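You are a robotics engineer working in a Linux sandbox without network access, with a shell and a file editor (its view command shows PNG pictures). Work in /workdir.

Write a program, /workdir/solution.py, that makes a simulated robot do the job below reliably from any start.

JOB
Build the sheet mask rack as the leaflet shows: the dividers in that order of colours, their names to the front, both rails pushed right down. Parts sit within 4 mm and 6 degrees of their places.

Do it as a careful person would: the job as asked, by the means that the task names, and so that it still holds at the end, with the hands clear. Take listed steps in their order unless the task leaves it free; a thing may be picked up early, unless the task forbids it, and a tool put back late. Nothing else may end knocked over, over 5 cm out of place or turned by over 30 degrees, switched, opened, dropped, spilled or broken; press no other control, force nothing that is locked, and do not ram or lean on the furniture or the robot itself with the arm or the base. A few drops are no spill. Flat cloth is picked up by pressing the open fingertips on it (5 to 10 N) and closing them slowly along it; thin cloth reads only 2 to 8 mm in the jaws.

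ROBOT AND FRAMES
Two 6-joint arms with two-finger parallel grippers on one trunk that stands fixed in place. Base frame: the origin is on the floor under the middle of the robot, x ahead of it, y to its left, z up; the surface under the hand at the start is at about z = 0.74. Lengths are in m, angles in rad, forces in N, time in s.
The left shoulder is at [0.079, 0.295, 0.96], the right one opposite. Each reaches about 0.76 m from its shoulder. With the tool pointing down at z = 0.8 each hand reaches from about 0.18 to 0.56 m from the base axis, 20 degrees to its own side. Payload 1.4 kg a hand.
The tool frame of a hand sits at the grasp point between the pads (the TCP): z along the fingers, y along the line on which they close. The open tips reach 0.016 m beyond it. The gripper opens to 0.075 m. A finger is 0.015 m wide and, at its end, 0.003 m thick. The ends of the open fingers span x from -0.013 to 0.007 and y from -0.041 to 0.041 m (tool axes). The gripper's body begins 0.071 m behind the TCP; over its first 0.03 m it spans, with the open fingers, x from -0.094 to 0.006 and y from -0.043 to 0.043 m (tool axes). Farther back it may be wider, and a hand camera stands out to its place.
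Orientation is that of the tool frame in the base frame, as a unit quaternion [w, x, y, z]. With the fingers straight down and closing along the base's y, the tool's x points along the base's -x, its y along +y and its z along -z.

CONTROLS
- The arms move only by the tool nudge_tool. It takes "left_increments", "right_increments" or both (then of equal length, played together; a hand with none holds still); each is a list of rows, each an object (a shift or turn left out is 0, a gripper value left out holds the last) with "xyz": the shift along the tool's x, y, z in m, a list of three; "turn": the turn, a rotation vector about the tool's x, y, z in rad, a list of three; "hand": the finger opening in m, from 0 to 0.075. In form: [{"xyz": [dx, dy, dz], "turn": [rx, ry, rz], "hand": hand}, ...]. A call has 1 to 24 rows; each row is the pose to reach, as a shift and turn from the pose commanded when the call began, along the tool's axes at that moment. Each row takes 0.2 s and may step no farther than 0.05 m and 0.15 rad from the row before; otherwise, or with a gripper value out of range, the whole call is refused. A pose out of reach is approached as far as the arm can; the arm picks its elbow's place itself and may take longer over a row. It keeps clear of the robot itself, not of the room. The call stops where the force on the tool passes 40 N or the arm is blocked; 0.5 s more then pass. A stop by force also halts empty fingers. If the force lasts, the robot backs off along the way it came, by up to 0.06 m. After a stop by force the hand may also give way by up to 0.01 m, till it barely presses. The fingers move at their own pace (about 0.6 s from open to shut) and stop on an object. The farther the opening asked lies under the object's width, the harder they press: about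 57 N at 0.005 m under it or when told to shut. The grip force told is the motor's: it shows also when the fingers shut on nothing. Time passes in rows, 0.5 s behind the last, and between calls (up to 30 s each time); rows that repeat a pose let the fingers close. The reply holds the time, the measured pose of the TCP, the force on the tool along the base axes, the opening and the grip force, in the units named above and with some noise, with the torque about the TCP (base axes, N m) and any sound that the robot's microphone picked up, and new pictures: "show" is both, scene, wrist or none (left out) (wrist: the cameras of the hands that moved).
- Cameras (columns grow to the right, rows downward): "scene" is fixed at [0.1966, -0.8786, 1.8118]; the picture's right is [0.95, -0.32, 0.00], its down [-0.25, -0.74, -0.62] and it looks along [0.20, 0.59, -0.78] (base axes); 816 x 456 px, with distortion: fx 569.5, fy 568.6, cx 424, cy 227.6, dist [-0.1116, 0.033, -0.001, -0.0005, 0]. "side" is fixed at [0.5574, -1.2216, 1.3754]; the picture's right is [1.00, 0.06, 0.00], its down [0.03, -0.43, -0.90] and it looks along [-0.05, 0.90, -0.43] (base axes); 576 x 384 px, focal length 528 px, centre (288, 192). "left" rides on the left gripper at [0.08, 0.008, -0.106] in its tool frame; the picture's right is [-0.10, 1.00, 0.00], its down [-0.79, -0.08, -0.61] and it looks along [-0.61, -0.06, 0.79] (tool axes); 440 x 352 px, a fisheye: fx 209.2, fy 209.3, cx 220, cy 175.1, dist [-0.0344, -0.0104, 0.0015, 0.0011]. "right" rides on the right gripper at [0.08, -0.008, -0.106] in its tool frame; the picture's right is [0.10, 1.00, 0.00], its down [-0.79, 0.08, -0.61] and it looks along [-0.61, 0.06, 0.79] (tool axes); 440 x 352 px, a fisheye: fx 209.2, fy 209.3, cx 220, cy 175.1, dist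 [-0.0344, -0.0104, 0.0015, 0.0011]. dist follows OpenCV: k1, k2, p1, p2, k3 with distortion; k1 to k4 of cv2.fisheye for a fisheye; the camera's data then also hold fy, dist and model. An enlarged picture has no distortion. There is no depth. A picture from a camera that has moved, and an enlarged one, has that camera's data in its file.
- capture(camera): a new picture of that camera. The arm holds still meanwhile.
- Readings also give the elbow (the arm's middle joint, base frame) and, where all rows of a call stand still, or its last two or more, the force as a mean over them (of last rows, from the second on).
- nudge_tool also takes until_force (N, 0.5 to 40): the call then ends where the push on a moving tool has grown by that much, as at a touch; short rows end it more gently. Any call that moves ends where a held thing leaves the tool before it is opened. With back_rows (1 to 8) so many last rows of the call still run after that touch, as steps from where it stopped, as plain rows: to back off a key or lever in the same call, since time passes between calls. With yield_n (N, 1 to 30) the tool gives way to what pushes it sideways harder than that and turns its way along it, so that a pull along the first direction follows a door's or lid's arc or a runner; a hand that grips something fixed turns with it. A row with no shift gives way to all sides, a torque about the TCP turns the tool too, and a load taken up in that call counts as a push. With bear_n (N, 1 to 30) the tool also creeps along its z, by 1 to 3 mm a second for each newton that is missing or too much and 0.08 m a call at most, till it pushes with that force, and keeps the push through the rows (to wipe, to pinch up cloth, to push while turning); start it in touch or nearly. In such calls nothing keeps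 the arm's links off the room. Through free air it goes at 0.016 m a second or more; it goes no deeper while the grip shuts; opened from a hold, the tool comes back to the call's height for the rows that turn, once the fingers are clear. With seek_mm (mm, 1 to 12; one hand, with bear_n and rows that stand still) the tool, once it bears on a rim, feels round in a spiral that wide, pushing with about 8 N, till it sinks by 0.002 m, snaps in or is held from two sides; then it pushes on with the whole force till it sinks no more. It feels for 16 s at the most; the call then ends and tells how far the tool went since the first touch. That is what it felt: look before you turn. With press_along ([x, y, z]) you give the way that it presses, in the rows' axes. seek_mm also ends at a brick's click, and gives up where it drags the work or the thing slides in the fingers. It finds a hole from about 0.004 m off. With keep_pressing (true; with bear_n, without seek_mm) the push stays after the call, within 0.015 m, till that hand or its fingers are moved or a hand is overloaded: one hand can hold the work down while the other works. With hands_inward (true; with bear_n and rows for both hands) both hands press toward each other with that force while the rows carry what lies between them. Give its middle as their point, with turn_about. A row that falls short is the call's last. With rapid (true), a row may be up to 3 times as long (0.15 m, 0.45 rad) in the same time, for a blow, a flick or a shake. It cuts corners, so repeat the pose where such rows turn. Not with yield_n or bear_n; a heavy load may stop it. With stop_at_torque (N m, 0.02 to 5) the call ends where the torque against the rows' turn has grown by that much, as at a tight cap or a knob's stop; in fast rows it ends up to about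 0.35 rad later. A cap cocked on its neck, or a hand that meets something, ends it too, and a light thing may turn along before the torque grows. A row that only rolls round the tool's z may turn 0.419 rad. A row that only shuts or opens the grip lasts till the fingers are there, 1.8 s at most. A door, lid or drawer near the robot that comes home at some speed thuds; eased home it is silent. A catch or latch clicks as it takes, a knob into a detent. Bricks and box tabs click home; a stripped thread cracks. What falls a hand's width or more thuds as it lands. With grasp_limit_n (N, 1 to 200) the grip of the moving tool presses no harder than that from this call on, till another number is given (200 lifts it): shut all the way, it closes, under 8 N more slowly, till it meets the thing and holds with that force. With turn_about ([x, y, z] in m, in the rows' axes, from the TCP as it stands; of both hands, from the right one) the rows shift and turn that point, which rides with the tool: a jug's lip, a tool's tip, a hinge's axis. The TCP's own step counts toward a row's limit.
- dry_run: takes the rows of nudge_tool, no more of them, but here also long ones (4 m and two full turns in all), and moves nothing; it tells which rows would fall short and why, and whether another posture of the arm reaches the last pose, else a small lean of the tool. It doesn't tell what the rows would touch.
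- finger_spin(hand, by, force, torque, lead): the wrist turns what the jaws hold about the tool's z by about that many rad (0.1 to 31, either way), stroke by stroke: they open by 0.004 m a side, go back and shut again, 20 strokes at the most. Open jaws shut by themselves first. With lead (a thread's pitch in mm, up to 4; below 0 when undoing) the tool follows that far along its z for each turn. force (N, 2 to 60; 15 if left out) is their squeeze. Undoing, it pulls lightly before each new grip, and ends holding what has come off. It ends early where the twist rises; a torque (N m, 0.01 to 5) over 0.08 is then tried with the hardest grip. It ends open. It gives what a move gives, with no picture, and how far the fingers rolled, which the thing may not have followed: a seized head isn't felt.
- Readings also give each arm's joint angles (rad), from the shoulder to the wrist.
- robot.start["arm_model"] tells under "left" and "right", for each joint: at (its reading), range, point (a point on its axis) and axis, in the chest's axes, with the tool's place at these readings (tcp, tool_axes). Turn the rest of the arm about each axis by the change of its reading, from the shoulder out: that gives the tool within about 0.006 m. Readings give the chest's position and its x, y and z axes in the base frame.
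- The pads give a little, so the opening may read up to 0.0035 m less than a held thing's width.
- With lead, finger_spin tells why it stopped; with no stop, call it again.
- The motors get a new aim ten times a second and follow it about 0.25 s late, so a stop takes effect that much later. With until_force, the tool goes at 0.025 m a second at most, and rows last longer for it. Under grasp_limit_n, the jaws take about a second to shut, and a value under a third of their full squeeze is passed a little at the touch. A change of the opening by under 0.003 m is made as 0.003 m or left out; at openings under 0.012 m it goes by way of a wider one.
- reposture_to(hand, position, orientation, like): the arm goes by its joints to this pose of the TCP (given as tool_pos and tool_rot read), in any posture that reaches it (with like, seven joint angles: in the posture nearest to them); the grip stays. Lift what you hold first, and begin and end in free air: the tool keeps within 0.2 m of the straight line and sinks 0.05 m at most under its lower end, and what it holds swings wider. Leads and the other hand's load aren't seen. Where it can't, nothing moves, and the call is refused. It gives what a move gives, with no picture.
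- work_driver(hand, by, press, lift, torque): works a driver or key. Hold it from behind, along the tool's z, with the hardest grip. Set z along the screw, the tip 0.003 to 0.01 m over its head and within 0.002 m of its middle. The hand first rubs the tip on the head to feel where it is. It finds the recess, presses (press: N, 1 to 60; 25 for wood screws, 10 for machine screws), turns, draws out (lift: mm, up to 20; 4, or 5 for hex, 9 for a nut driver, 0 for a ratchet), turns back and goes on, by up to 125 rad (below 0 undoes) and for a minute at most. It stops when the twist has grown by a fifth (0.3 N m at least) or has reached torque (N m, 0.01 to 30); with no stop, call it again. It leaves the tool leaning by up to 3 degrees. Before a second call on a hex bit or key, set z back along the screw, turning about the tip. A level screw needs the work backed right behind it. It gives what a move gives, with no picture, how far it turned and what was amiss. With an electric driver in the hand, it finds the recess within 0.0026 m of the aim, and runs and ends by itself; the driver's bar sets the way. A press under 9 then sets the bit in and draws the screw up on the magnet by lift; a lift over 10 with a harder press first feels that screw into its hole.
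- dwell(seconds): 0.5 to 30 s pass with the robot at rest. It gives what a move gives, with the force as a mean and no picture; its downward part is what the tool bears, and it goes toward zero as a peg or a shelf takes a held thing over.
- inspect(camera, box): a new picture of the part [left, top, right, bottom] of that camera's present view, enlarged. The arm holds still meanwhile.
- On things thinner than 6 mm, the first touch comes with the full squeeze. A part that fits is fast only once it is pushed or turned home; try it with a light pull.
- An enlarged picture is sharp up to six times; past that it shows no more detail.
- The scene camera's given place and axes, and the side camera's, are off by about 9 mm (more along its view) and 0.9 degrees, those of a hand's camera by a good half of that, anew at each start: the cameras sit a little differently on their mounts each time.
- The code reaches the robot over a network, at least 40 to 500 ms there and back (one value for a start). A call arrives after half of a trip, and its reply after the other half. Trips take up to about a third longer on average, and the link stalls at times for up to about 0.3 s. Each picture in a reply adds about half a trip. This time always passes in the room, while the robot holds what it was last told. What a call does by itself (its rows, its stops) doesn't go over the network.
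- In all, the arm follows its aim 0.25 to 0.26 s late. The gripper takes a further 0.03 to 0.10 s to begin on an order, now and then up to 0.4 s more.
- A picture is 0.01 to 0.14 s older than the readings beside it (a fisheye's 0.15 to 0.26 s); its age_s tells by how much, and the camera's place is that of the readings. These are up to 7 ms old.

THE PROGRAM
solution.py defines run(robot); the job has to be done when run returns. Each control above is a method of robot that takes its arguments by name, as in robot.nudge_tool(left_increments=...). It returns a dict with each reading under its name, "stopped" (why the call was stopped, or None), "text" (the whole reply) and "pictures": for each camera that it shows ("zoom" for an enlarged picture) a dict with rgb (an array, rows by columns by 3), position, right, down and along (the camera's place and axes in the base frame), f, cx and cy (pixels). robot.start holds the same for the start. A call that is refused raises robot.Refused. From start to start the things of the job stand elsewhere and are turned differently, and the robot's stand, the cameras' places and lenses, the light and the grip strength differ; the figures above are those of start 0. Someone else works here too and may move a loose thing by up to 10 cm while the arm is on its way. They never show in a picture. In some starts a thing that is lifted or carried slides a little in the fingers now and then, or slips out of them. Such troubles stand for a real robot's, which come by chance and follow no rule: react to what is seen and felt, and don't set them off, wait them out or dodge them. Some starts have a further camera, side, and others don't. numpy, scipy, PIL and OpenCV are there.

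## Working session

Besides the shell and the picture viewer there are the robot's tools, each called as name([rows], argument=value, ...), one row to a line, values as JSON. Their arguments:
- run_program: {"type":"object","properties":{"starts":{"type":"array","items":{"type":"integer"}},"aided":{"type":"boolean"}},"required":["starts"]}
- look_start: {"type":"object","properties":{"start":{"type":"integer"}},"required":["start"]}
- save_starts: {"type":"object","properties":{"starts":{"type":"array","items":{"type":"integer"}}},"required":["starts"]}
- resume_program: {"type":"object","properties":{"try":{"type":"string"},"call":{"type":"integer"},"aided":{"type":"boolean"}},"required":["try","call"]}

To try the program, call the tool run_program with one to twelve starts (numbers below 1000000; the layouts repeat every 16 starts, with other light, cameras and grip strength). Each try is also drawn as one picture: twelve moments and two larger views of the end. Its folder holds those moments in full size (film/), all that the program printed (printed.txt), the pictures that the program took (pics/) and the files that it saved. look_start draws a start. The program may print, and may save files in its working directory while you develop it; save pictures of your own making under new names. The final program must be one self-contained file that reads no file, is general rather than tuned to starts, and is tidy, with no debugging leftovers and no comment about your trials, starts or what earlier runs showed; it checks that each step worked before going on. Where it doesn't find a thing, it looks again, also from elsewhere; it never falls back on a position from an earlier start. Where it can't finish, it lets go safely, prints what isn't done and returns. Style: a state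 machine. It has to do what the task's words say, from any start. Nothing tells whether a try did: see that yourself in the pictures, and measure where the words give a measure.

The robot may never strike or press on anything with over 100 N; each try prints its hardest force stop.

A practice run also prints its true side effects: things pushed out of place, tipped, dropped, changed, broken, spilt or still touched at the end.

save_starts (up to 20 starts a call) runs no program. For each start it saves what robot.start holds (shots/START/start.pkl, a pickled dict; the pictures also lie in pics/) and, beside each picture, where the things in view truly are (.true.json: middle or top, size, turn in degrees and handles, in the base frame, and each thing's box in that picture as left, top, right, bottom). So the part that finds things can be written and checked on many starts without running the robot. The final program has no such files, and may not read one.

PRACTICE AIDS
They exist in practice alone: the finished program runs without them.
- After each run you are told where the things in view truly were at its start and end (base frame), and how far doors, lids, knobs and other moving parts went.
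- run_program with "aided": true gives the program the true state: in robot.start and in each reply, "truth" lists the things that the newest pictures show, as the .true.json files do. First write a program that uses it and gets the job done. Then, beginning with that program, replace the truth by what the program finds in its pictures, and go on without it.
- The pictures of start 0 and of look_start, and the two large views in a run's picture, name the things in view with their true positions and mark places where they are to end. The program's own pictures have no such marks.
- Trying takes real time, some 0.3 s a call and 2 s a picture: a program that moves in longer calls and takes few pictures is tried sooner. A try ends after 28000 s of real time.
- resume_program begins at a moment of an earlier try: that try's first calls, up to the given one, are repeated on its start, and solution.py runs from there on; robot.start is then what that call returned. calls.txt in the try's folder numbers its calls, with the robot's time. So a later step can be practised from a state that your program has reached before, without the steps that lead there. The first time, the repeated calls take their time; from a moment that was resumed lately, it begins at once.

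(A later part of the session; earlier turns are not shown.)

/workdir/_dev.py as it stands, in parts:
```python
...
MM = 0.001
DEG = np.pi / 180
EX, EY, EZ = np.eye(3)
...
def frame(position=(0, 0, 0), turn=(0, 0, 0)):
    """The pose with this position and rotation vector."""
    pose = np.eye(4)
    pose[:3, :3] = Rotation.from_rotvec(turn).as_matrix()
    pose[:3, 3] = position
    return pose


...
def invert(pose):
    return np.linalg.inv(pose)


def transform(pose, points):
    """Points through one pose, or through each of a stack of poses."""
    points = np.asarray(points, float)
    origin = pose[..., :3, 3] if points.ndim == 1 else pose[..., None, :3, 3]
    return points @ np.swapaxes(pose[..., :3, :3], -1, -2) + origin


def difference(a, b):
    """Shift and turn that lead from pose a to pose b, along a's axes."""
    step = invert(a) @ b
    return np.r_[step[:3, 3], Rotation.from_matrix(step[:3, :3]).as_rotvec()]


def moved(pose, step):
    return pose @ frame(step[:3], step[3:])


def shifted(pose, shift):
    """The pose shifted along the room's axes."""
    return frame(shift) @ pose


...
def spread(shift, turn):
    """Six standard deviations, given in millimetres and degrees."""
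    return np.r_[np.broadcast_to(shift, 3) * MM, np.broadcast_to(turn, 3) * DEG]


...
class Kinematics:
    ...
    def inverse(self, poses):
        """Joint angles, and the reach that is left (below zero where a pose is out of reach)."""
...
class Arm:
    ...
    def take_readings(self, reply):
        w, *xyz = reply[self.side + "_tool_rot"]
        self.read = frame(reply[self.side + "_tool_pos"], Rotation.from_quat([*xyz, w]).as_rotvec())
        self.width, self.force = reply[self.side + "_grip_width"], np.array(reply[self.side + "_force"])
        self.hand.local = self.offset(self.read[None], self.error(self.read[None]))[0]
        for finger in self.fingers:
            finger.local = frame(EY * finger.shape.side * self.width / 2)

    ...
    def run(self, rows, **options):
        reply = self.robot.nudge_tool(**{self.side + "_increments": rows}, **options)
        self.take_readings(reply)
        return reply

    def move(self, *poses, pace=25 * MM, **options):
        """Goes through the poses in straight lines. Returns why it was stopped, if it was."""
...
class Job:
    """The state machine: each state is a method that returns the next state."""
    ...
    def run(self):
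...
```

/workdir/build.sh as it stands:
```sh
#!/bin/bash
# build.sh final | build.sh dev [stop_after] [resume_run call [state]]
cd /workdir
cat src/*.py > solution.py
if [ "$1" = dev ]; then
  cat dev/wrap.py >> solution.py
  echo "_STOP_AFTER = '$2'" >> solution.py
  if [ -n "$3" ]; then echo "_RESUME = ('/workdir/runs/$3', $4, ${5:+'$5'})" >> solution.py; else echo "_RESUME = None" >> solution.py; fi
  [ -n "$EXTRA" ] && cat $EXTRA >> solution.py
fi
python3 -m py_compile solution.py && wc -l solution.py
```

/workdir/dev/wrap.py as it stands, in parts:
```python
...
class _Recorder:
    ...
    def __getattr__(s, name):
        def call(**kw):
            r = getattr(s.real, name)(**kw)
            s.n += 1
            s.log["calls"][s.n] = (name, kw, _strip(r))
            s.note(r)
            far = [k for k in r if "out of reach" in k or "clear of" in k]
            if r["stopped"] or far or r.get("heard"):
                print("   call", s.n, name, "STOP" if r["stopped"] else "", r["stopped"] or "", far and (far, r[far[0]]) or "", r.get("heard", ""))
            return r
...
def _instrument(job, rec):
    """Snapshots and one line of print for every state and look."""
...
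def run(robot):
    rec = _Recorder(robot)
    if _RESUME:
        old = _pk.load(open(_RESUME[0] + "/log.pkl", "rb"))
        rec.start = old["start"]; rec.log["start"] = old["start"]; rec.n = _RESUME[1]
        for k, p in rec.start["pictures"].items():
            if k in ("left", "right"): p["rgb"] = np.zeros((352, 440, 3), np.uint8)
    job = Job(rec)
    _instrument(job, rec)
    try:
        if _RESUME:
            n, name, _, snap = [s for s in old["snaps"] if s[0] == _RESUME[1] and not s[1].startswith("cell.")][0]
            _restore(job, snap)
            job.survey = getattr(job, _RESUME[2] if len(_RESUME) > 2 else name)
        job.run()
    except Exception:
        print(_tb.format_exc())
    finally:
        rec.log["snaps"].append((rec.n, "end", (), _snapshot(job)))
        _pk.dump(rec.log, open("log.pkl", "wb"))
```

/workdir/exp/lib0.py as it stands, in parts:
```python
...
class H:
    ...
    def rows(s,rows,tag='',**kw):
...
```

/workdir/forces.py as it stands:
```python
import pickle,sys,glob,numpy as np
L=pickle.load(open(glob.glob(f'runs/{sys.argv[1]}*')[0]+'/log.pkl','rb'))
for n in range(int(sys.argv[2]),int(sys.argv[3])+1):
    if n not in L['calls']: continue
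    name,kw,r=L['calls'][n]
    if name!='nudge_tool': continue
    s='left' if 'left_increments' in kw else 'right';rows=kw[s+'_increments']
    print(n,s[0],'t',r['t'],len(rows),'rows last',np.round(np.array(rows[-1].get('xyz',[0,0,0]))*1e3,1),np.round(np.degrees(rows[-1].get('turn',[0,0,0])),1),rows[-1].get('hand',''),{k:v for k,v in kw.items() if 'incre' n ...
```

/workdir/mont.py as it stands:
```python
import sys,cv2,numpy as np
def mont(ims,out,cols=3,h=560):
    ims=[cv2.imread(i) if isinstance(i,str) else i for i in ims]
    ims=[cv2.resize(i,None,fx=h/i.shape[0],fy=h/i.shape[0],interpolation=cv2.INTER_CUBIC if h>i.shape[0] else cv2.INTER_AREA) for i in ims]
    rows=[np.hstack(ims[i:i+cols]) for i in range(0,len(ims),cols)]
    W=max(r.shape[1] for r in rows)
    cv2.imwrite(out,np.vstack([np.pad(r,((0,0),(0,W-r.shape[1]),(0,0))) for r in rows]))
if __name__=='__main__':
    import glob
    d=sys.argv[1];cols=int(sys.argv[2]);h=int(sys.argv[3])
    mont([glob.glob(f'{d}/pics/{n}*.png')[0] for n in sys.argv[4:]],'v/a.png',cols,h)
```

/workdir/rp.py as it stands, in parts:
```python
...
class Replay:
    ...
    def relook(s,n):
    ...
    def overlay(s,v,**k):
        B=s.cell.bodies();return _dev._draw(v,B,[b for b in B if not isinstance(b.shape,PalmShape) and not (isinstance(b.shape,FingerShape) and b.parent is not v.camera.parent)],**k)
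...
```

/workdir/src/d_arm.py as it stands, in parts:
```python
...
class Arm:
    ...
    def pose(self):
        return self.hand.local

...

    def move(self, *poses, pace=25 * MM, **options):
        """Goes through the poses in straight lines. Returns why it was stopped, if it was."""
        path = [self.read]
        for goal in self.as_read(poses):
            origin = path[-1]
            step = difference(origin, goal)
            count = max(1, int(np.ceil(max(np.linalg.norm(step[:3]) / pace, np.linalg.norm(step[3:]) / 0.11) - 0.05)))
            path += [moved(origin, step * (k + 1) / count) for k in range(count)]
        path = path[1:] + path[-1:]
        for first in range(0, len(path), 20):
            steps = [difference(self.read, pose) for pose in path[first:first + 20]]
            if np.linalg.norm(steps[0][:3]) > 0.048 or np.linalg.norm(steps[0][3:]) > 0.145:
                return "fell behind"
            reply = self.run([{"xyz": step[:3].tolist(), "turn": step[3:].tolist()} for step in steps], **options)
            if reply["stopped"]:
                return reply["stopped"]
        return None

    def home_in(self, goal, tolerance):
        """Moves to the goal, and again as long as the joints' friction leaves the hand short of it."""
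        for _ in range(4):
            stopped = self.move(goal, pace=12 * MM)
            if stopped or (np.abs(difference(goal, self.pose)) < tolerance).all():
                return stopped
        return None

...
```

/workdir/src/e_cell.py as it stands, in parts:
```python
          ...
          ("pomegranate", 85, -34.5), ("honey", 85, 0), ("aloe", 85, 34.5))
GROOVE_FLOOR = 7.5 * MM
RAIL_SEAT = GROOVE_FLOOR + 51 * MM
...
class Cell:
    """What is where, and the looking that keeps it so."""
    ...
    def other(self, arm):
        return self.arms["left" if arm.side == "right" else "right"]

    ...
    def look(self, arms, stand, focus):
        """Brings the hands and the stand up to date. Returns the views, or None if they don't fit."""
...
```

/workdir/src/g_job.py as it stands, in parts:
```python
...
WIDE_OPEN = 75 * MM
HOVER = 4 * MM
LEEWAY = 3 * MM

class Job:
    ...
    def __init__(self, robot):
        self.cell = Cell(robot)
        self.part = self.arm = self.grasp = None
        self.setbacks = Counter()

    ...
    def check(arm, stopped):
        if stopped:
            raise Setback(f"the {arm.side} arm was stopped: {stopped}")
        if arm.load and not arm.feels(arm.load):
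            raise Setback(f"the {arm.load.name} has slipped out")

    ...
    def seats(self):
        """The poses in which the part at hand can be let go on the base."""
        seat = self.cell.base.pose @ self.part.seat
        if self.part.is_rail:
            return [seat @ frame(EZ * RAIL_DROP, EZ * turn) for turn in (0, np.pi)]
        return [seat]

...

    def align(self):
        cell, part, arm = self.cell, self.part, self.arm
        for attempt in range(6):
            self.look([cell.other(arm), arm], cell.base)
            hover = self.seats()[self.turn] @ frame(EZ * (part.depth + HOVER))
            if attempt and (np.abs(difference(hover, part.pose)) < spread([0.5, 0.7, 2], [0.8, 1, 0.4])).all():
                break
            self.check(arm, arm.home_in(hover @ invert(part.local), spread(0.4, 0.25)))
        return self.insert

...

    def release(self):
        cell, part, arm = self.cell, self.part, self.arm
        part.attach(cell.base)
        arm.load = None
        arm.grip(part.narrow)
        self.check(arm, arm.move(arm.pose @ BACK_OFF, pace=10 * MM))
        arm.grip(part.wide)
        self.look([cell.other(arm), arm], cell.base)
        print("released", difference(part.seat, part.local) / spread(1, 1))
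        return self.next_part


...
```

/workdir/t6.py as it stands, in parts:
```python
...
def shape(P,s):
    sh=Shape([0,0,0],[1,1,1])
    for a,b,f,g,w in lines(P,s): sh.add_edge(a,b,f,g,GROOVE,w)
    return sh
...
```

View /workdir/v/a.png

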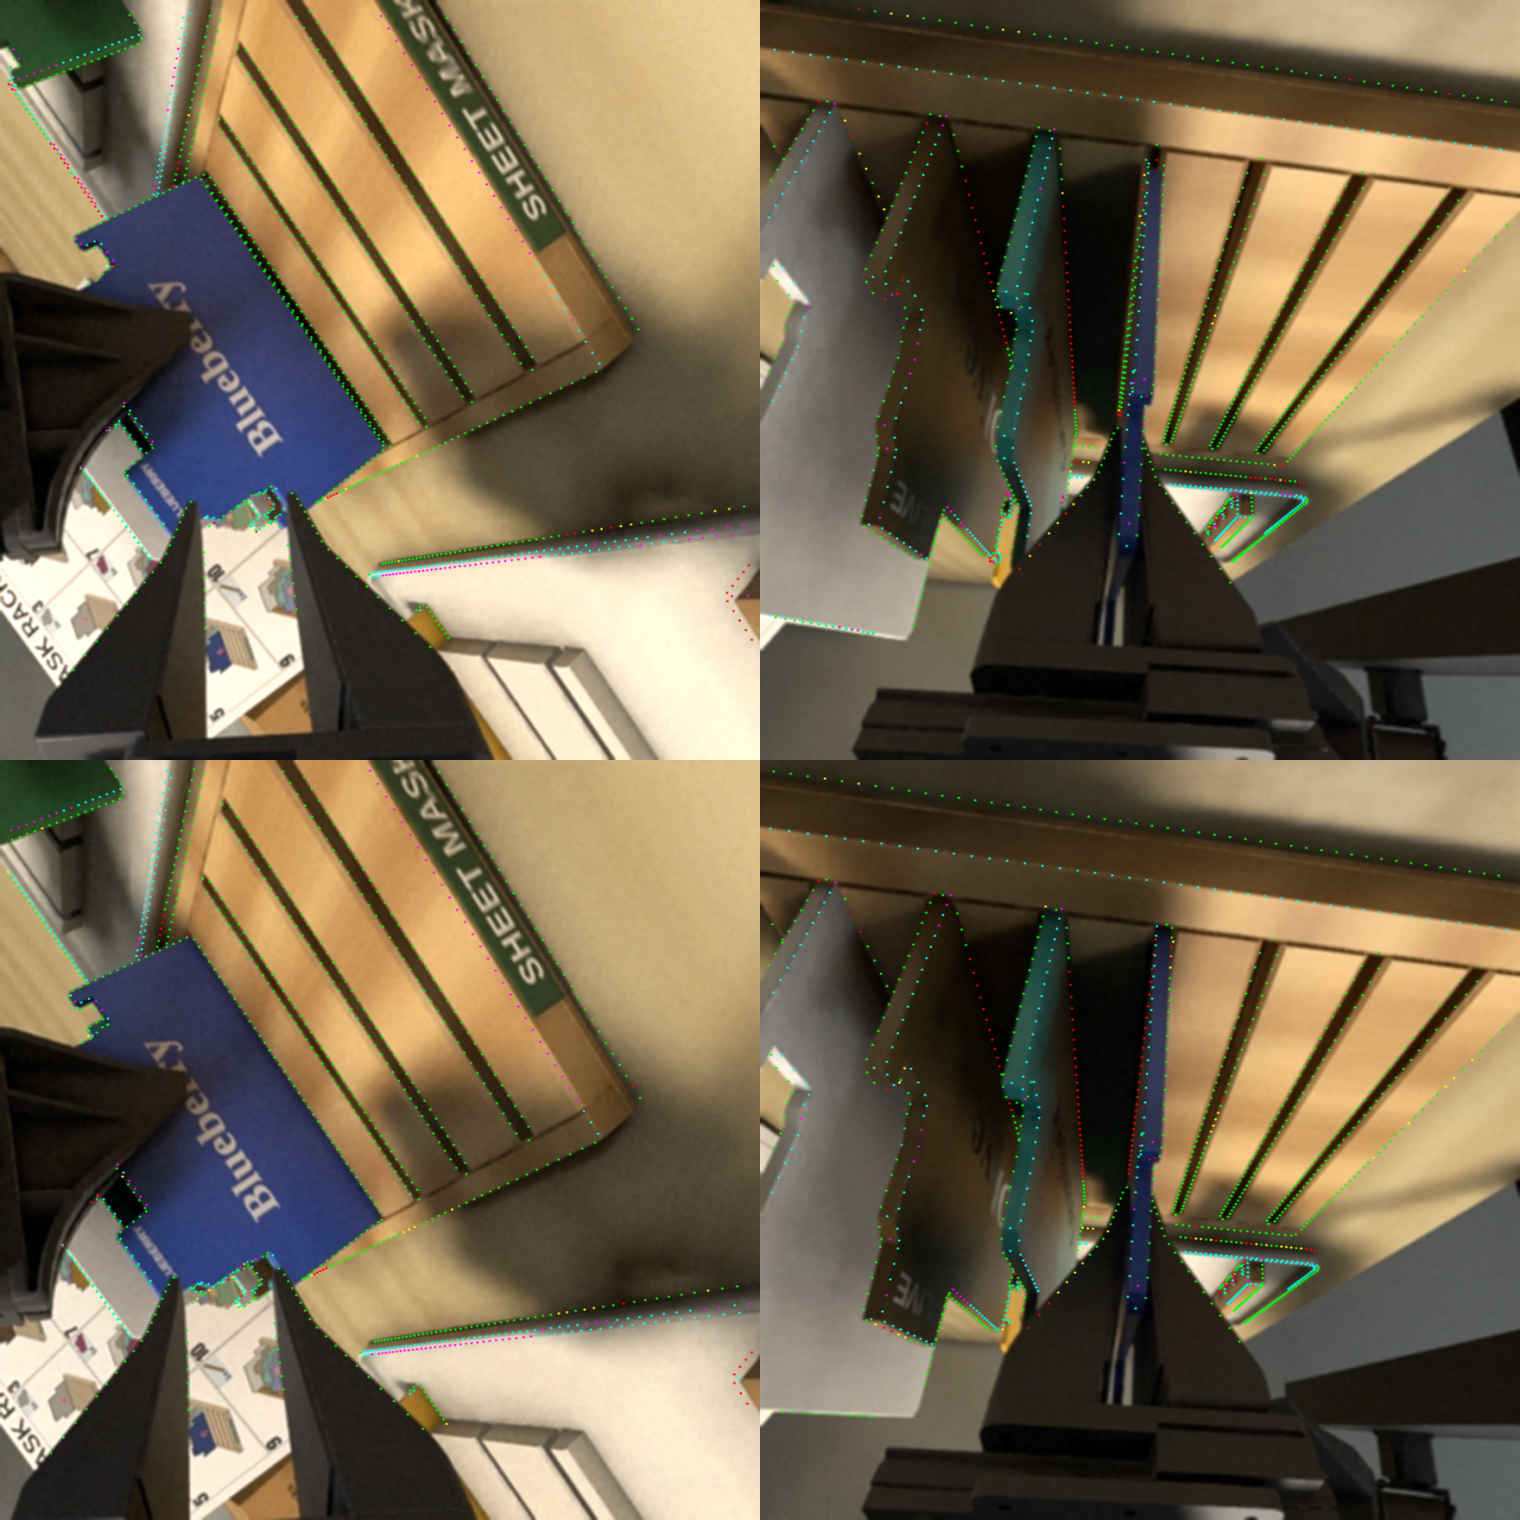

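```bash
cd /workdir && cat > t13.py <<'E'
from rp import *
R=Replay(sys.argv[1]);prev={}
def T(r,s):
    w,*q=r[s+'_tool_rot'];return frame(r[s+'_tool_pos'],Rotation.from_quat([*q,w]).as_rotvec())
np.set_printoptions(precision=1,floatmode='fixed',sign=' ')
rows_=[]
for n,(name,kw,r) in R.log['calls'].items():
    if name!='nudge_tool': continue
    s='left' if 'left_increments' in kw else 'right';rows=kw[s+'_increments'];P=T(r,s)
    if s in prev and 'xyz' in rows[-1] and np.linalg.norm(rows[-1]['xyz'])<.005 and len(rows)<4:
        Q=prev[s];d=difference(Q,P);k=R.cell.arms[s].kinematics
        q=k.inverse(np.array([Q,moved(Q,np.r_[rows[-1]['xyz'],rows[-1]['turn']]),P]))[0]
        print(n,'cmd',Q[:3,:3]@rows[-1]['xyz']*1e3,'got',Q[:3,:3]@d[:3]*1e3,'| joints mrad cmd',(q[1]-q[0])*1e3,'got',(q[2]-q[0])*1e3)
    prev[s]=P
E
python3 t13.py 010
```

```text
21 cmd [-0.6 -1.1 -1.5] got [-0.7  0.2 -2.4] | joints mrad cmd [-1.2 -0.1  5.8 -3.4  3.9  7.9] got [ 0.1 -0.5 10.6 -7.2  0.6  8.7]
31 cmd [-0.1  0.1 -1.9] got [ 0.9  0.2 -1.5] | joints mrad cmd [-0.5  4.0  0.3 -3.5 -1.6 -8.7] got [ -1.1   4.2  -1.4  -6.5  -2.1 -13.9]
32 cmd [-1.0 -0.1 -0.4] got [-1.9 -0.1 -2.7] | joints mrad cmd [ 0.6 -0.2  1.8  2.9  0.5  5.2] got [ 1.6  1.8  6.6 -0.5  2.4  0.3]
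33 cmd [ 0.9  0.0  2.3] got [ 1.5  0.6  3.4] | joints mrad cmd [-1.0 -2.0 -4.9  3.5 -1.8  4.8] got [ -0.4   5.9 -24.0  17.5  -2.7   5.2]
36 cmd [-0.8 -0.7 -0.8] got [-0.8 -1.4 -1.5] | joints mrad cmd [ -1.9  -8.6  19.8 -13.7  -2.6  -3.4] got [ -3.2  -7.9  21.2 -14.0  -2.7  -0.4]
37 cmd [ 0.0  0.7  0.7] got [ 0.1  0.3  0.9] | joints mrad cmd [ 1.3 -0.7 -1.4  0.3  0.1 -3.0] got [ 0.1 -1.2 -1.2  0.6 -1.0 -2.7]
40 cmd [ 0.5 -0.2  0.0] got [ 0.7 -0.6  1.1] | joints mrad cmd [-0.5  1.2 -2.4  0.3  0.3 -0.1] got [-0.9  0.4 -5.4  4.0  1.7  1.9]
41 cmd [-0.2  0.4 -1.1] got [-0.3  0.7 -0.4] | joints mrad cmd [ 0.4  0.8  3.0 -3.6 -1.4 -2.0] got [ 1.5  0.2  1.2 -1.4 -0.0 -1.3]
42 cmd [ 0.1 -0.3 -0.7] got [ 0.0 -0.1 -0.0] | joints mrad cmd [-1.1  0.6  1.8 -2.2 -1.4 -0.6] got [-0.2 -0.2  0.3 -0.1 -0.0 -0.2]
43 cmd [ 0.1 -0.2 -0.7] got [ 0.1  0.3 -0.5] | joints mrad cmd [-0.9  0.7  1.5 -2.1 -1.4 -0.4] got [ 0.5  1.3 -0.4 -0.9  0.0  0.5]
61 cmd [-0.7  0.8 -2.5] got [-1.0  0.9 -3.0] | joints mrad cmd [-2.0  4.8  3.2 -5.2 -0.6 -1.7] got [-2.1  5.6  3.7 -4.9 -0.1 -0.9]
74 cmd [-1.5  1.8  1.1] got [-1.1  1.9 -0.7] | joints mrad cmd [  0.5 -11.3  22.3 -19.2 -15.3   2.1] got [  2.4 -10.1  24.4 -23.3  -7.8   2.5]
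75 cmd [-0.4 -0.1  1.8] got [-0.6 -0.1  2.5] | joints mrad cmd [-1.9 -1.3 -2.1  4.0 -7.5 -0.4] got [-2.1 -0.6 -5.7  8.3 -8.5 -0.2]
84 cmd [ 0.9  0.6  1.0] got [ 2.1  0.5  1.4] | joints mrad cmd [ 0.3 -3.1  3.0 -5.9 -3.5  7.2] got [-0.4  2.2 -7.3  0.9 -5.6  6.4]
85 cmd [-1.2  0.1 -0.4] got [-1.2  1.0 -1.4] | joints mrad cmd [ 0.7 -5.3 10.3 -6.8  2.1  0.8] got [ 2.1 -2.0  9.8 -8.6 -0.4  0.8]
86 cmd [ 0.0 -0.9  1.0] got [-0.3 -0.2  1.0] | joints mrad cmd [-1.4 -3.3  0.5  1.8  2.5 -0.1] got [-0.5 -2.7  0.7  2.3  0.0 -0.5]
89 cmd [ 1.1  1.3  0.6] got [ 1.3  1.0  1.7] | joints mrad cmd [  3.1   7.4 -16.7  12.9   0.6  -2.1] got [ 2.4 -0.3 -6.9  3.2  0.2  2.0]
90 cmd [-0.2  0.3 -1.1] got [ 1.3 -0.1 -0.3] | joints mrad cmd [ 0.7  7.8 -9.8  9.7  0.4 -4.1] got [ -0.1  12.7 -22.1  17.2   0.3  -7.9]
91 cmd [-1.5  0.4 -0.8] got [-2.6  0.7 -1.9] | joints mrad cmd [ 0.8 -4.9 12.3 -7.5  0.1  3.8] got [ 0.7 -1.8 13.1 -5.7 -2.9  0.6]
92 cmd [ 1.1 -0.3  1.1] got [ 0.1 -0.3  1.0] | joints mrad cmd [ 0.1 -3.1 -0.9 -1.8  3.0  3.1] got [ 0.0 -6.6  6.4 -4.7  2.6  7.1]
95 cmd [ 0.8 -0.0  0.0] got [ 1.2  0.8  0.2] | joints mrad cmd [-0.5  2.9 -4.5  0.4 -1.7 -5.4] got [ 1.5 -0.4  0.3 -7.3 -1.2 -1.0]
96 cmd [-0.4 -0.8 -0.2] got [ 0.8 -1.1  1.7] | joints mrad cmd [-2.1  3.3 -4.9  7.7 -0.5 -4.4] got [ -2.0   7.0 -20.7  21.5   1.3 -11.3]
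97 cmd [-1.2  0.3 -1.9] got [-2.0 -0.1 -3.1] | joints mrad cmd [ -0.0  -3.7  15.8 -13.7  -1.8   6.9] got [-0.2 -0.4 14.0 -9.2  0.5  6.0]
98 cmd [ 0.8  0.4  1.2] got [-0.3  0.2  0.2] | joints mrad cmd [ 0.2 -3.3  1.9 -4.5 -2.3  0.9] got [ -0.5  -7.6  14.7 -15.6  -3.4   0.1]
101 cmd [ 1.1 -0.8  1.0] got [ 1.5 -0.4  2.3] | joints mrad cmd [ -2.4   4.6 -11.9  10.9  -2.0  -0.5] got [-0.5 -0.5 -9.8  9.6  1.3  8.4]
102 cmd [-0.4 -0.4 -1.3] got [ 0.2 -1.2 -0.6] | joints mrad cmd [-1.9  5.1 -2.1  1.2 -3.3 -8.9] got [ -4.2   4.6  -3.1   0.3  -5.5 -13.4]
103 cmd [-0.6  0.8 -0.7] got [-0.5  1.3 -0.4] | joints mrad cmd [ 2.3  0.5  1.0  0.9  2.1  4.5] got [ 2.9  1.4 -0.6  1.2 -0.3  0.9]
104 cmd [-0.1 -0.5 -0.3] got [ 0.4 -0.2 -0.6] | joints mrad cmd [-0.6 -0.9  1.6 -0.3  2.4  3.7] got [ 0.4  3.9 -6.2  6.1  3.2  6.8]
122 cmd [ 0.9  1.0 -0.5] got [ 0.3  0.8 -0.9] | joints mrad cmd [  3.1   7.5 -10.9   7.3   1.9   4.0] got [  3.7  12.6 -17.7  15.0   4.9   9.7]
134 cmd [ 1.7  0.5 -1.1] got [ 2.0  0.9 -1.7] | joints mrad cmd [ -0.8   9.0 -11.8   4.4  -1.1  -9.6] got [ -0.2  12.3 -15.0   5.1  -1.2 -10.1]
135 cmd [-0.3 -0.4  0.6] got [ 0.0 -0.1 -0.0] | joints mrad cmd [-0.6 -3.2  3.2 -0.8  0.1  0.5] got [-0.2 -0.2  0.4 -0.2 -0.0 -0.2]
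136 cmd [-0.3 -0.3  0.6] got [-0.5 -0.8 -0.2] | joints mrad cmd [-0.4 -3.0  2.9 -0.6  0.1  0.7] got [-0.6  0.8 -0.1  3.0  1.4 -0.5]
139 cmd [ 0.7 -0.1  1.0] got [ 0.0  0.7  0.9] | joints mrad cmd [ 1.0  1.4 -5.7  3.0  5.6  5.7] got [ 1.6 -4.6  4.4 -4.2  0.5  0.1]
140 cmd [ 0.7 -0.8  0.1] got [ 1.6 -0.8  1.8] | joints mrad cmd [ -0.6   6.0 -10.1   7.2   5.1   5.6] got [ -1.7  12.0 -27.5  22.4   4.6   4.1]
141 cmd [-0.9  0.0 -1.7] got [-0.9 -0.4 -3.3] | joints mrad cmd [  1.0  -6.0  17.4 -15.2   0.5   1.5] got [  0.1  -4.9  21.9 -21.4   0.5   5.6]
142 cmd [ 0.0  0.4  1.6] got [ 0.2  0.5  1.2] | joints mrad cmd [ 1.0 -1.1 -4.5  6.2 -0.1 -4.1] got [ 0.6 -1.8 -1.9  1.8 -0.6 -0.9]
160 cmd [-0.2  0.2  1.1] got [ 0.9 -0.2  0.4] | joints mrad cmd [ 3.3 -1.6 -2.1  3.2 10.1  2.8] got [ 2.5  1.8 -6.5  4.1 13.5  3.0]
170 cmd [ 1.3 -0.2 -0.4] got [ 2.1 -0.3 -0.1] | joints mrad cmd [-0.2 -0.7  3.0 -9.6  2.5  3.9] got [ 0.3  4.0 -6.7 -0.5  5.3 -0.7]
171 cmd [-0.8  0.1 -0.3] got [-1.2 -1.3 -1.6] | joints mrad cmd [-0.6 -4.7  9.7 -9.1 -2.7  4.6] got [-3.7 -2.4 11.5 -9.4 -2.8  2.4]
172 cmd [ 0.4  1.4  1.3] got [ 0.3  2.1  1.6] | joints mrad cmd [ 3.1 -2.3 -1.8  0.3  0.1  2.2] got [ 5.1 -6.5  4.2 -7.3  0.8  4.4]
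```

```bash
cd /workdir && cat > exp/x1.py <<'E'

def _exp(self):
    cell, part, arm = self.cell, self.part, self.arm
    arm.move(shifted(arm.pose, EZ * 35 * MM))
    rng = np.random.default_rng(0)
    def rows(way, **k):
        Rm = arm.read[:3, :3].T
        arm.run([{"xyz": (Rm @ np.array(w) * MM).tolist()} for w in way], **k)
    for name, make in (("plain", lambda d: [d, d]),
                       ("plain4", lambda d: [d] * 5),
                       ("updown", lambda d: [d + [0, 0, 8], d + [0, 0, 8], d + [0, 0, 4], d, d]),
                       ("slow", lambda d: [d * k / 5 for k in range(1, 6)])):
        E = []
        for k in range(8):
            d = np.r_[rng.uniform(-1.5, 1.5, 2), 0]
            p = arm.read[:3, 3].copy(); rows(make(d)); E.append((arm.read[:3, 3] - p) / MM - d)
        print(name, "rms", np.sqrt((np.array(E[1:]) ** 2).mean(0)), "max", np.abs(E[1:]).max(0))
    for guard in ({}, {"until_force": 10}):
        for k in range(4):
            rows([[0, 0, 8], [0, 0, 8], [0, 0, 4], [0, 0, 0], [0, 0, 0]])
            p = arm.read[:3, 3].copy(); rows([[0, 0, -3], [0, 0, -6], [0, 0, -6]], **guard); print("descent", guard, (arm.read[:3, 3] - p) / MM)
            rows([[0, 0, 6]])
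    p = arm.read[:3, 3].copy()
    for k in range(3):
        arm.take_readings(cell.robot.dwell(seconds=1.5)); print("dwell", (arm.read[:3, 3] - p) / MM)
Job.exp = _exp
E
EXTRA=exp/x1.py ./build.sh dev aloe 010_start0 177 exp
```

```text
1628 solution.py
```

resume_program(try="010_start0", call=177, aided=true)

```text
start 0: the program ran to its end; ended at 366 s after 60 calls; force stops 0; side effects: file blueberry is still touched; picture: runs/011_start0/film.png
truly, at the start (base frame, m): grooved base middle [0.45, -0.15, 0.751], turned -90.0 degrees; back plate middle [0.546, -0.382, 0.811], turned -90.0 degrees; olive divider middle [0.491, 0.122, 0.801], turned -90.0 degrees; cucumber divider middle [0.496, -0.382, 0.801], turned -90.0 degrees; blueberry divider middle [0.446, 0.122, 0.801], turned -90.0 degrees; pomegranate divider middle [0.408, -0.381, 0.795], turned -90.0 degrees; honey divider middle [0.538, 0.122, 0.795], turned -90.0 degrees; aloe divider middle [0.453, -0.382, 0.795], turned -90.0 degrees; notched rail middle [0.341, 0.122, 0.755], turned 0.0 degrees; notched rail middle [0.346, -0.381, 0.755], turned 0.0 degrees; left file tray middle [0.433, 0.122, 0.75], turned -90.0 degrees; right file tray middle [0.438, -0.381, 0.75], turned -90.0 degrees
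truly, at the end (base frame, m): grooved base middle [0.45, -0.15, 0.751], turned -90.0 degrees; back plate middle [0.534, -0.15, 0.814], turned -90.0 degrees; olive divider middle [0.506, -0.151, 0.804], turned -90.0 degrees; cucumber divider middle [0.478, -0.151, 0.804], turned -90.0 degrees; blueberry divider middle [0.452, -0.152, 0.851], turned -90.0 degrees; pomegranate divider middle [0.408, -0.381, 0.795], turned -90.0 degrees; honey divider middle [0.538, 0.122, 0.795], turned -90.0 degrees; aloe divider middle [0.453, -0.382, 0.795], turned -90.0 degrees; notched rail middle [0.341, 0.122, 0.755], turned 0.0 degrees; notched rail middle [0.346, -0.381, 0.755], turned 0.0 degrees; right file tray middle [0.438, -0.381, 0.75], turned -90.0 degrees; left file tray middle [0.433, 0.122, 0.75], turned -90.0 degrees; rack leaflet middle [0.756, -0.131, 0.873], turned -78.0 degrees
plain rms [0.41 0.45 0.55] max [0.62 0.83 0.9 ]
plain4 rms [0.33 0.38 0.22] max [0.47 0.64 0.4 ]
updown rms [0.57 0.65 0.71] max [1.13 1.13 1.  ]
slow rms [0.61 0.4  0.77] max [1.23 0.64 1.1 ]
descent {} [ 0.3  0.8 -5.5]
descent {} [ 0.1 -0.2 -5.8]
descent {} [ 0.5  0.4 -6.4]
descent {} [-0.3  0.3 -5.4]
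descent {'until_force': 10} [ 0.1  0.5 -6.1]
descent {'until_force': 10} [-0.4  0.3 -5.8]
descent {'until_force': 10} [ 0.1  0.3 -6. ]
descent {'until_force': 10} [ 0.7  0.4 -6.6]
dwell [0.1 0.  0. ]
dwell [0.2 0.  0.1]
dwell [0.2 0.  0.2]
```

```bash
cd /workdir && python3 - <<'E'
p='src/d_arm.py'; s=open(p).read()
s=s.replace("def move(self, *poses, pace=25 * MM, **options):","def move(self, *poses, pace=25 * MM, rest=1, **options):")
s=s.replace("path = path[1:] + path[-1:]","path = path[1:] + path[-1:] * rest")
s=s.replace('''        for _ in range(4):
            stopped = self.move(goal, pace=12 * MM)''','''        for _ in range(2):
            stopped = self.move(goal, pace=12 * MM, rest=4)''')
open(p,'w').write(s)
p='src/e_cell.py'; s=open(p).read()
s=s.replace("GROOVE_FLOOR = 7.5 * MM","GROOVE_FLOOR = 7 * MM")
open(p,'w').write(s)
p='src/g_job.py'; s=open(p).read()
a=s.index('    def align(self):'); b=s.index('    def release(self):')
s=s[:a]+'''    def way_in(self):
        """The poses of the part from just above its place to pressed home, and the point that leads.

        A plate dips one corner into the groove, slides it to the groove's end and then levels out.
        """
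        seat, part = self.seats()[self.turn], self.part
        if part.is_rail:
            return [seat @ frame(EZ * z * MM) for z in (9, -1)], np.eye(4)
        side = np.sign(transform(invert(part.local), [0, 0, -30 * MM])[1] + 1e-9)
        corner = frame(EY * side * part.shape.high[1])
        return [seat @ corner @ frame([0, side * y * MM, z * MM], -EX * side * tilt * DEG) @ invert(corner)
                for y, z, tilt in ((-2.5, 19, 3), (-2.5, 9.5, 3), (2, 9, 3), (1, 6, 0.5), (0, -4, 0))], corner

    def align(self):
        cell, part, arm = self.cell, self.part, self.arm
        for _ in range(6):
            self.look([cell.other(arm), arm], cell.base)
            (hover, *_), lead = self.way_in()
            if (np.abs(difference(hover @ lead, part.pose @ lead)) < spread([0.7, 1.3, 2], [1, 1.2, 0.6])).all():
                break
            self.check(arm, arm.home_in(hover @ invert(part.local), spread(0.7, 0.5)))
        return self.insert

    def insert(self):
        cell, part, arm = self.cell, self.part, self.arm
        stopped = arm.move(*(self.way_in()[0][1:] @ invert(part.local)), pace=2.5 * MM, until_force=10)
        self.look([cell.other(arm), arm], cell.base)
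        if part.pose[2, 3] - self.seats()[self.turn][2, 3] < 3 * MM:
            return self.release
        self.check(arm, arm.move(shifted(arm.pose, EZ * 8 * MM), self.way_in()[0][0] @ invert(part.local), pace=4 * MM))
        return self.align

'''+s[b:]
s=s.replace('''        print("released", difference(part.seat, part.local) / spread(1, 1))
''','')
s=s.replace("HOVER = 4 * MM\n","")
s=s.replace("self.part = self.arm = self.grasp = None","self.part = self.arm = self.grasp = self.turn = None")
open(p,'w').write(s)
E
cat > exp/x2.py <<'E'

def _exp(self):
    cell, part, arm = self.cell, self.part, self.arm
    for bias in ((0, 0), (1, 0), (-1, 0), (1.5, 0), (-1.5, 0), (2.2, 0), (-2.2, 0), (0, 2), (0, -2), (0, 3.5), (0,-3.5)):
        arm.move(shifted(arm.pose, EZ * max(0, cell.base.pose[2, 3] + 0.030 - part.pose[2, 3])), pace=5 * MM)
        b = cell.base.pose[:3, :3] @ np.r_[bias, 0] * MM
        for _ in range(3):
            ways, lead = self.way_in()
            arm.home_in(shifted(ways[0], b) @ invert(part.local), spread(.5, .5))
            Cell.look(cell, [cell.other(arm), arm], cell.base, np.vstack([transform(x.pose, x.shape.surface) for x in (cell.base, part)]))
            ways, lead = self.way_in()
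            e = difference(ways[0] @ lead, part.pose @ lead) / spread(1, 1)
            if np.abs(e[:2] - bias).max() < .5: break
        st = arm.move(*[shifted(w, b) @ invert(part.local) for w in ways[1:]], pace=2.5 * MM, until_force=10)
        print("bias", bias, "was", e, "->", difference(self.seats()[0], part.pose) / spread(1, 1), "F", arm.force, st and st[:20])
Job.exp = _exp
E
EXTRA=exp/x2.py ./build.sh dev aloe 010_start0 177 exp
```

```text
1628 solution.py
```

resume_program(try="010_start0", call=177, aided=true)

```text
start 0: the program ran to its end; ended at 432 s after 112 calls; force stops 0; side effects: file blueberry is still touched; picture: runs/012_start0/film.png
truly, at the start (base frame, m): grooved base middle [0.45, -0.15, 0.751], turned -90.0 degrees; back plate middle [0.546, -0.382, 0.811], turned -90.0 degrees; olive divider middle [0.491, 0.122, 0.801], turned -90.0 degrees; cucumber divider middle [0.496, -0.382, 0.801], turned -90.0 degrees; blueberry divider middle [0.446, 0.122, 0.801], turned -90.0 degrees; pomegranate divider middle [0.408, -0.381, 0.795], turned -90.0 degrees; honey divider middle [0.538, 0.122, 0.795], turned -90.0 degrees; aloe divider middle [0.453, -0.382, 0.795], turned -90.0 degrees; notched rail middle [0.341, 0.122, 0.755], turned 0.0 degrees; notched rail middle [0.346, -0.381, 0.755], turned 0.0 degrees; left file tray middle [0.433, 0.122, 0.75], turned -90.0 degrees; right file tray middle [0.438, -0.381, 0.75], turned -90.0 degrees
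truly, at the end (base frame, m): grooved base middle [0.45, -0.15, 0.751], turned -90.0 degrees; back plate middle [0.534, -0.15, 0.814], turned -90.0 degrees; olive divider middle [0.506, -0.151, 0.804], turned -90.0 degrees; cucumber divider middle [0.478, -0.151, 0.804], turned -90.0 degrees; blueberry divider middle [0.45, -0.151, 0.805], turned -90.0 degrees; pomegranate divider middle [0.408, -0.381, 0.795], turned -90.0 degrees; honey divider middle [0.538, 0.122, 0.795], turned -90.0 degrees; aloe divider middle [0.453, -0.382, 0.795], turned -90.0 degrees; notched rail middle [0.341, 0.122, 0.755], turned 0.0 degrees; notched rail middle [0.346, -0.381, 0.755], turned 0.0 degrees; right file tray middle [0.438, -0.381, 0.75], turned -90.0 degrees; left file tray middle [0.433, 0.122, 0.75], turned -90.0 degrees; rack leaflet middle [0.756, -0.131, 0.873], turned -78.0 degrees
bias (0, 0) was [ 0.37  0.01  0.39  0.06 -0.   -0.05] -> [-0.68  1.31 -0.64  0.72  0.35  0.58] F [ 0.4 -0.8  6.8] None
bias (1, 0) was [ 1.36 -0.47 -0.23 -0.47 -0.57 -0.56] -> [ 0.72  1.59 -1.28  0.52 -0.08  0.18] F [-0.8 -1.   6. ] None
bias (-1, 0) was [-1.24 -0.08 -0.2   0.3   0.14 -0.04] -> [-0.22  0.75 -0.95  0.2  -0.27  0.09] F [-0.1 -0.3  4.4] None
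bias (1.5, 0) was [ 1.6  -0.29 -1.2  -0.07  0.04 -0.4 ] -> [-0.13  2.68 -0.91  0.66  0.24 -0.12] F [ 0.2 -0.7  4.7] None
bias (-1.5, 0) was [-1.42 -0.01 -0.95  0.4  -0.07 -0.06] -> [-0.22  0.78 -0.89  0.3  -0.68  0.19] F [ 0.6 -1.9  3.3] None
bias (2.2, 0) was [ 2.02  0.46 -0.54 -0.12 -0.27 -0.15] -> [ 0.35  1.52 -0.53  0.61  0.19  0.34] F [-1.9 -0.5  2.5] None
bias (-2.2, 0) was [-1.51  0.56  0.01  0.14 -0.35 -0.01] -> [-0.4   0.35 -0.7   0.05 -0.25  0.07] F [-0.2 -3.2  4.6] None
bias (0, 2) was [-0.61  2.38 -0.62  0.06  0.14 -0.02] -> [-0.48  1.65 -0.94  0.45 -0.16  0.21] F [-1.6 -0.9  6.8] None
bias (0, -2) was [-0.22 -2.21 -1.54  0.29 -0.    0.08] -> [-0.17 -0.08 -0.93  0.34 -0.1   0.28] F [-0.2 -0.7  2.9] None
   call 283 nudge_tool STOP stopped in row 11 (right hand): the force on the tool changed by as much as was asked; the commanded pose now lies on the row's line, as far along as the tool got  
bias (0, 3.5) was [ 0.14  3.17 -0.3   0.15 -0.05 -0.01] -> [-0.57  3.24 10.97  1.47 -0.1   0.21] F [-1.7 -0.9  1.1] stopped in row 11 (r
bias (0, -3.5) was [ 0.04 -3.93  1.01  0.11 -0.01 -0.03] -> [-0.1   0.09 -0.28  0.99  0.32  0.42] F [-1.1 -0.3  4.5] None
```

```bash
cd /workdir && python3 - <<'E'
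p='dev/wrap.py'; s=open(p).read()
s=s.replace('''    job = Job(rec)
    _instrument(job, rec)
    try:''','''    job = Job(rec)
    _instrument(job, rec)
    import sys as _sys
    out, _sys.stdout = _sys.stdout, open("trace.txt", "w")
    try:''')
s=s.replace('''        _pk.dump(rec.log, open("log.pkl", "wb"))
''','''        _pk.dump(rec.log, open("log.pkl", "wb"))
        _sys.stdout.close(); _sys.stdout = out
        import re as _re
        lines = open("trace.txt").read().splitlines()
        for l in [l for l in lines if not _re.match(r"\\s*\\d+ (t\\d|\\w+ (ok|-))", l)][-14:]: print(l[:170])
''')
s=s.replace('''print("   call", s.n, name, "STOP" if r["stopped"] else "", r["stopped"] or "",''','''print("   call", s.n, "STOP" if r["stopped"] else "", (r["stopped"] or "")[:80],''')
open(p,'w').write(s)
E
./build.sh dev aloe
```

```text
1618 solution.py
```

run_program(starts=[0,1,5], aided=true)

```text
start 0: the program ran to its end; ended at 477 s after 265 calls; force stops 0; side effects: none; picture: runs/013_start0/film.png
truly, at the start (base frame, m): grooved base middle [0.45, -0.15, 0.751], turned -90.0 degrees; back plate middle [0.546, -0.382, 0.811], turned -90.0 degrees; olive divider middle [0.491, 0.122, 0.801], turned -90.0 degrees; cucumber divider middle [0.496, -0.382, 0.801], turned -90.0 degrees; blueberry divider middle [0.446, 0.122, 0.801], turned -90.0 degrees; pomegranate divider middle [0.408, -0.381, 0.795], turned -90.0 degrees; honey divider middle [0.538, 0.122, 0.795], turned -90.0 degrees; aloe divider middle [0.453, -0.382, 0.795], turned -90.0 degrees; notched rail middle [0.341, 0.122, 0.755], turned 0.0 degrees; notched rail middle [0.346, -0.381, 0.755], turned 0.0 degrees; left file tray middle [0.433, 0.122,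 0.75], turned -90.0 degrees; right file tray middle [0.438, -0.381, 0.75], turned -90.0 degrees
truly, at the end (base frame, m): grooved base middle [0.45, -0.15, 0.751], turned -90.0 degrees; back plate middle [0.538, -0.15, 0.814], turned -90.0 degrees; olive divider middle [0.506, -0.151, 0.804], turned -90.0 degrees; cucumber divider middle [0.481, -0.151, 0.804], turned -90.0 degrees; blueberry divider middle [0.45, -0.15, 0.804], turned -90.0 degrees; pomegranate divider middle [0.422, -0.15, 0.798], turned -90.0 degrees; honey divider middle [0.394, -0.15, 0.798], turned -90.0 degrees; aloe divider middle [0.366, -0.151, 0.798], turned -90.0 degrees; notched rail middle [0.341, 0.122, 0.755], turned 0.0 degrees; notched rail middle [0.346, -0.381, 0.755], turned 0.0 degrees; left file tray middle [0.433, 0.122, 0.75], turned -90.0 degrees; right file tray middle [0.438, -0.381, 0.75], turned -90.0 degrees; rack leaflet middle [0.756, -0.131, 0.873], turned -78.0 degrees
   call 192 STOP stopped in row 15 (right hand): the force on the tool changed by as much as was

start 1: the program ran to its end; ended at 33 s after 21 calls; force stops 0; side effects: file back is still touched; picture: runs/013_start1/film.png
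truly, at the start (base frame, m): grooved base middle [0.42, -0.173, 0.751], turned -102.0 degrees; back plate middle [0.532, -0.45, 0.811], turned -84.0 degrees; olive divider middle [0.488, 0.136, 0.801], turned -69.0 degrees; cucumber divider middle [0.481, -0.456, 0.801], turned -84.0 degrees; blueberry divider middle [0.446, 0.12, 0.801], turned -69.0 degrees; pomegranate divider middle [0.394, -0.466, 0.795], turned -84.0 degrees; honey divider middle [0.532, 0.153, 0.795], turned -69.0 degrees; aloe divider middle [0.439, -0.461, 0.795], turned -84.0 degrees; notched rail middle [0.348, 0.082, 0.755], turned 21.0 degrees; notched rail middle [0.333, -0.472, 0.755], turned 6.0 degrees; right file tray middle [0.424, -0.462, 0.75], turned -84.0 degrees
truly, at the end (base frame, m): grooved base middle [0.42, -0.173, 0.751], turned -102.0 degrees; back plate middle [0.549, -0.45, 0.811], turned -85.0 degrees; olive divider middle [0.488, 0.136, 0.801], turned -69.0 degrees; cucumber divider middle [0.494, -0.455, 0.801], turned -85.0 degrees; blueberry divider middle [0.446, 0.12, 0.801], turned -69.0 degrees; pomegranate divider middle [0.413, -0.462, 0.795], turned -85.0 degrees; honey divider middle [0.532, 0.153, 0.795], turned -69.0 degrees; aloe divider middle [0.457, -0.458, 0.795], turned -85.0 degrees; notched rail middle [0.348, 0.082, 0.755], turned 21.0 degrees; notched rail middle [0.347, -0.469, 0.755], turned 5.0 degrees; right file tray middle [0.439, -0.46, 0.75], turned -85.0 degrees; left file tray middle [0.434, 0.115, 0.75], turned -69.0 degrees; rack leaflet middle [0.757, -0.071, 0.873], turned -79.0 degrees
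      21 look FAIL [r 373 0.23]
pick: the right tray is not where it was

start 5: the program ran to its end; ended at 252 s after 135 calls; force stops 0; side effects: none; picture: runs/013_start5/film.png
truly, at the start (base frame, m): grooved base middle [0.436, -0.168, 0.751], turned -89.0 degrees; back plate middle [0.496, -0.439, 0.811], turned -93.0 degrees; olive divider middle [0.427, 0.213, 0.801], turned -95.0 degrees; cucumber divider middle [0.446, -0.437, 0.801], turned -93.0 degrees; blueberry divider middle [0.383, 0.217, 0.801], turned -95.0 degrees; pomegranate divider middle [0.358, -0.433, 0.795], turned -93.0 degrees; honey divider middle [0.475, 0.209, 0.795], turned -95.0 degrees; aloe divider middle [0.403, -0.435, 0.795], turned -93.0 degrees; notched rail middle [0.278, 0.226, 0.755], turned -5.0 degrees; notched rail middle [0.296, -0.43, 0.755], turned -3.0 degrees; left file tray middle [0.37, 0.218, 0.75], turned -95.0 degrees; right file tray middle [0.388, -0.434, 0.75], turned -93.0 degrees
truly, at the end (base frame, m): grooved base middle [0.436, -0.168, 0.751], turned -89.0 degrees; back plate middle [0.516, -0.167, 0.814], turned -89.0 degrees; olive divider middle [0.492, -0.168, 0.804], turned -89.0 degrees; cucumber divider middle [0.464, -0.168, 0.804], turned -89.0 degrees; blueberry divider middle [0.383, 0.217, 0.801], turned -95.0 degrees; pomegranate divider middle [0.358, -0.433, 0.795], turned -93.0 degrees; honey divider middle [0.475, 0.209, 0.795], turned -95.0 degrees; aloe divider middle [0.403, -0.435, 0.795], turned -93.0 degrees; notched rail middle [0.278, 0.226, 0.755], turned -5.0 degrees; notched rail middle [0.296, -0.43, 0.755], turned -3.0 degrees; left file tray middle [0.37, 0.218, 0.75], turned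 -95.0 degrees; rack leaflet middle [0.702, -0.132, 0.873], turned -93.0 degrees; right file tray middle [0.388, -0.434, 0.75], turned -93.0 degrees
      135 look FAIL [l 291 0.46]
pick: the left tray is not where it was
```

```bash
cd /workdir && tail -8 runs/013_start1/trace.txt | cut -c1-170; python3 forces.py 013_start1 15 21; tail -5 runs/013_start5/trace.txt | cut -c1-170;  grep -n -A6 "call 192" runs/013_start0/trace.txt | cut -c1-200; python3 - <<'E'
from rp import *
ims=[]
for run,ns in (('013_start1',(19,21)),('013_start5',(14,135))):
    R=Replay(run)
    for n in ns:
        try: name,res,views=R.relook(n);ims+=[R.overlay(views[-1])]
        except Exception as e: print(n,e)
mont(ims,'/workdir/v/a.png',2,700)
E
```

```text
      14 locate ok Ltray 53.3/19.2 Lhand 0.3/0.7 [l 175 0.95]
      15 take_stock - Lhand 0.8/0.2
 15 t15 cpu8 NEXT_PART   
 15 t15 cpu8 PLAN back plate  
 15 t15 cpu9 PICK back plate right y+0 z86 h-1 l-0
      19 look ok Rtray 3.1/0.0 Rhand 12.9/0.8 [r 389 0.94]
      21 look FAIL [r 373 0.23]
pick: the right tray is not where it was
16 r t 22.8 3 rows last [0. 0. 0.] [0. 0. 0.] 0.026 {} p [0.3904, -0.2695, 0.9796] F [-1.1, -0.6, -0.8] T [-0.01, 0.03, -0.03] w 0.0263 
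17 r t 28.3 20 rows last [ -78.1 -168.4   33.9] [ -4.4   0.8 -94.2]  {} p [0.4683, -0.4383, 0.9469] F [-2.6, 0.9, -1.9] T [-0.02, -0.01, -0.03] w 0.0263 
18 r t 30.4 7 rows last [ 21.7 -49.5  79.1] [ 0.1  0.1 -0.2]  {} p [0.5131, -0.4525, 0.8628] F [-2.0, 0.2, 1.0] T [0.01, 0.01, 0.01] w 0.0263 
20 r t 33.0 7 rows last [  0.9 -15.7  35.1] [0.8 0.3 0.4]  {} p [0.5197, -0.4539, 0.8321] F [-4.4, -0.7, 4.0] T [0.0, -0.24, 0.0] w 0.0258 
131 t237 cpu30 NEXT_PART cucumber divider right 
131 t237 cpu30 PLAN blueberry divider right 
131 t237 cpu31 PICK blueberry divider left y+30 z46 h-1 l-45
      135 look FAIL [l 291 0.46]
pick: the left tray is not where it was
91:   call 192 STOP stopped in row 15 (right hand): the force on the tool changed by as much as was   
92-      194 look ok base 0.1/0.0 Rhand 1.2/0.3 Lhand 0.3/0.1 load 0.5/0.3 [l 452 0.95] (77 0.95) [r 560 0.85] (58 0.93) off [0.05 0.1  0.85 0.88 0.32 0.1 ]
93-194 t342 cpu48 RELEASE pomegranate divider right y-30 z68 h+1 l-15
94-      199 look ok base 0.4/0.1 Rhand 1.6/0.2 Lhand 0.5/0.1 [l 546 0.96] [r 715 0.88] off [ 0.11 -0.26 -0.17  0.33  0.89  0.11]
95-199 t348 cpu49 NEXT_PART pomegranate divider right 
96-199 t348 cpu49 PLAN honey divider right 
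97-199 t348 cpu50 PICK honey divider left y+0 z66 h+1 l+30
```

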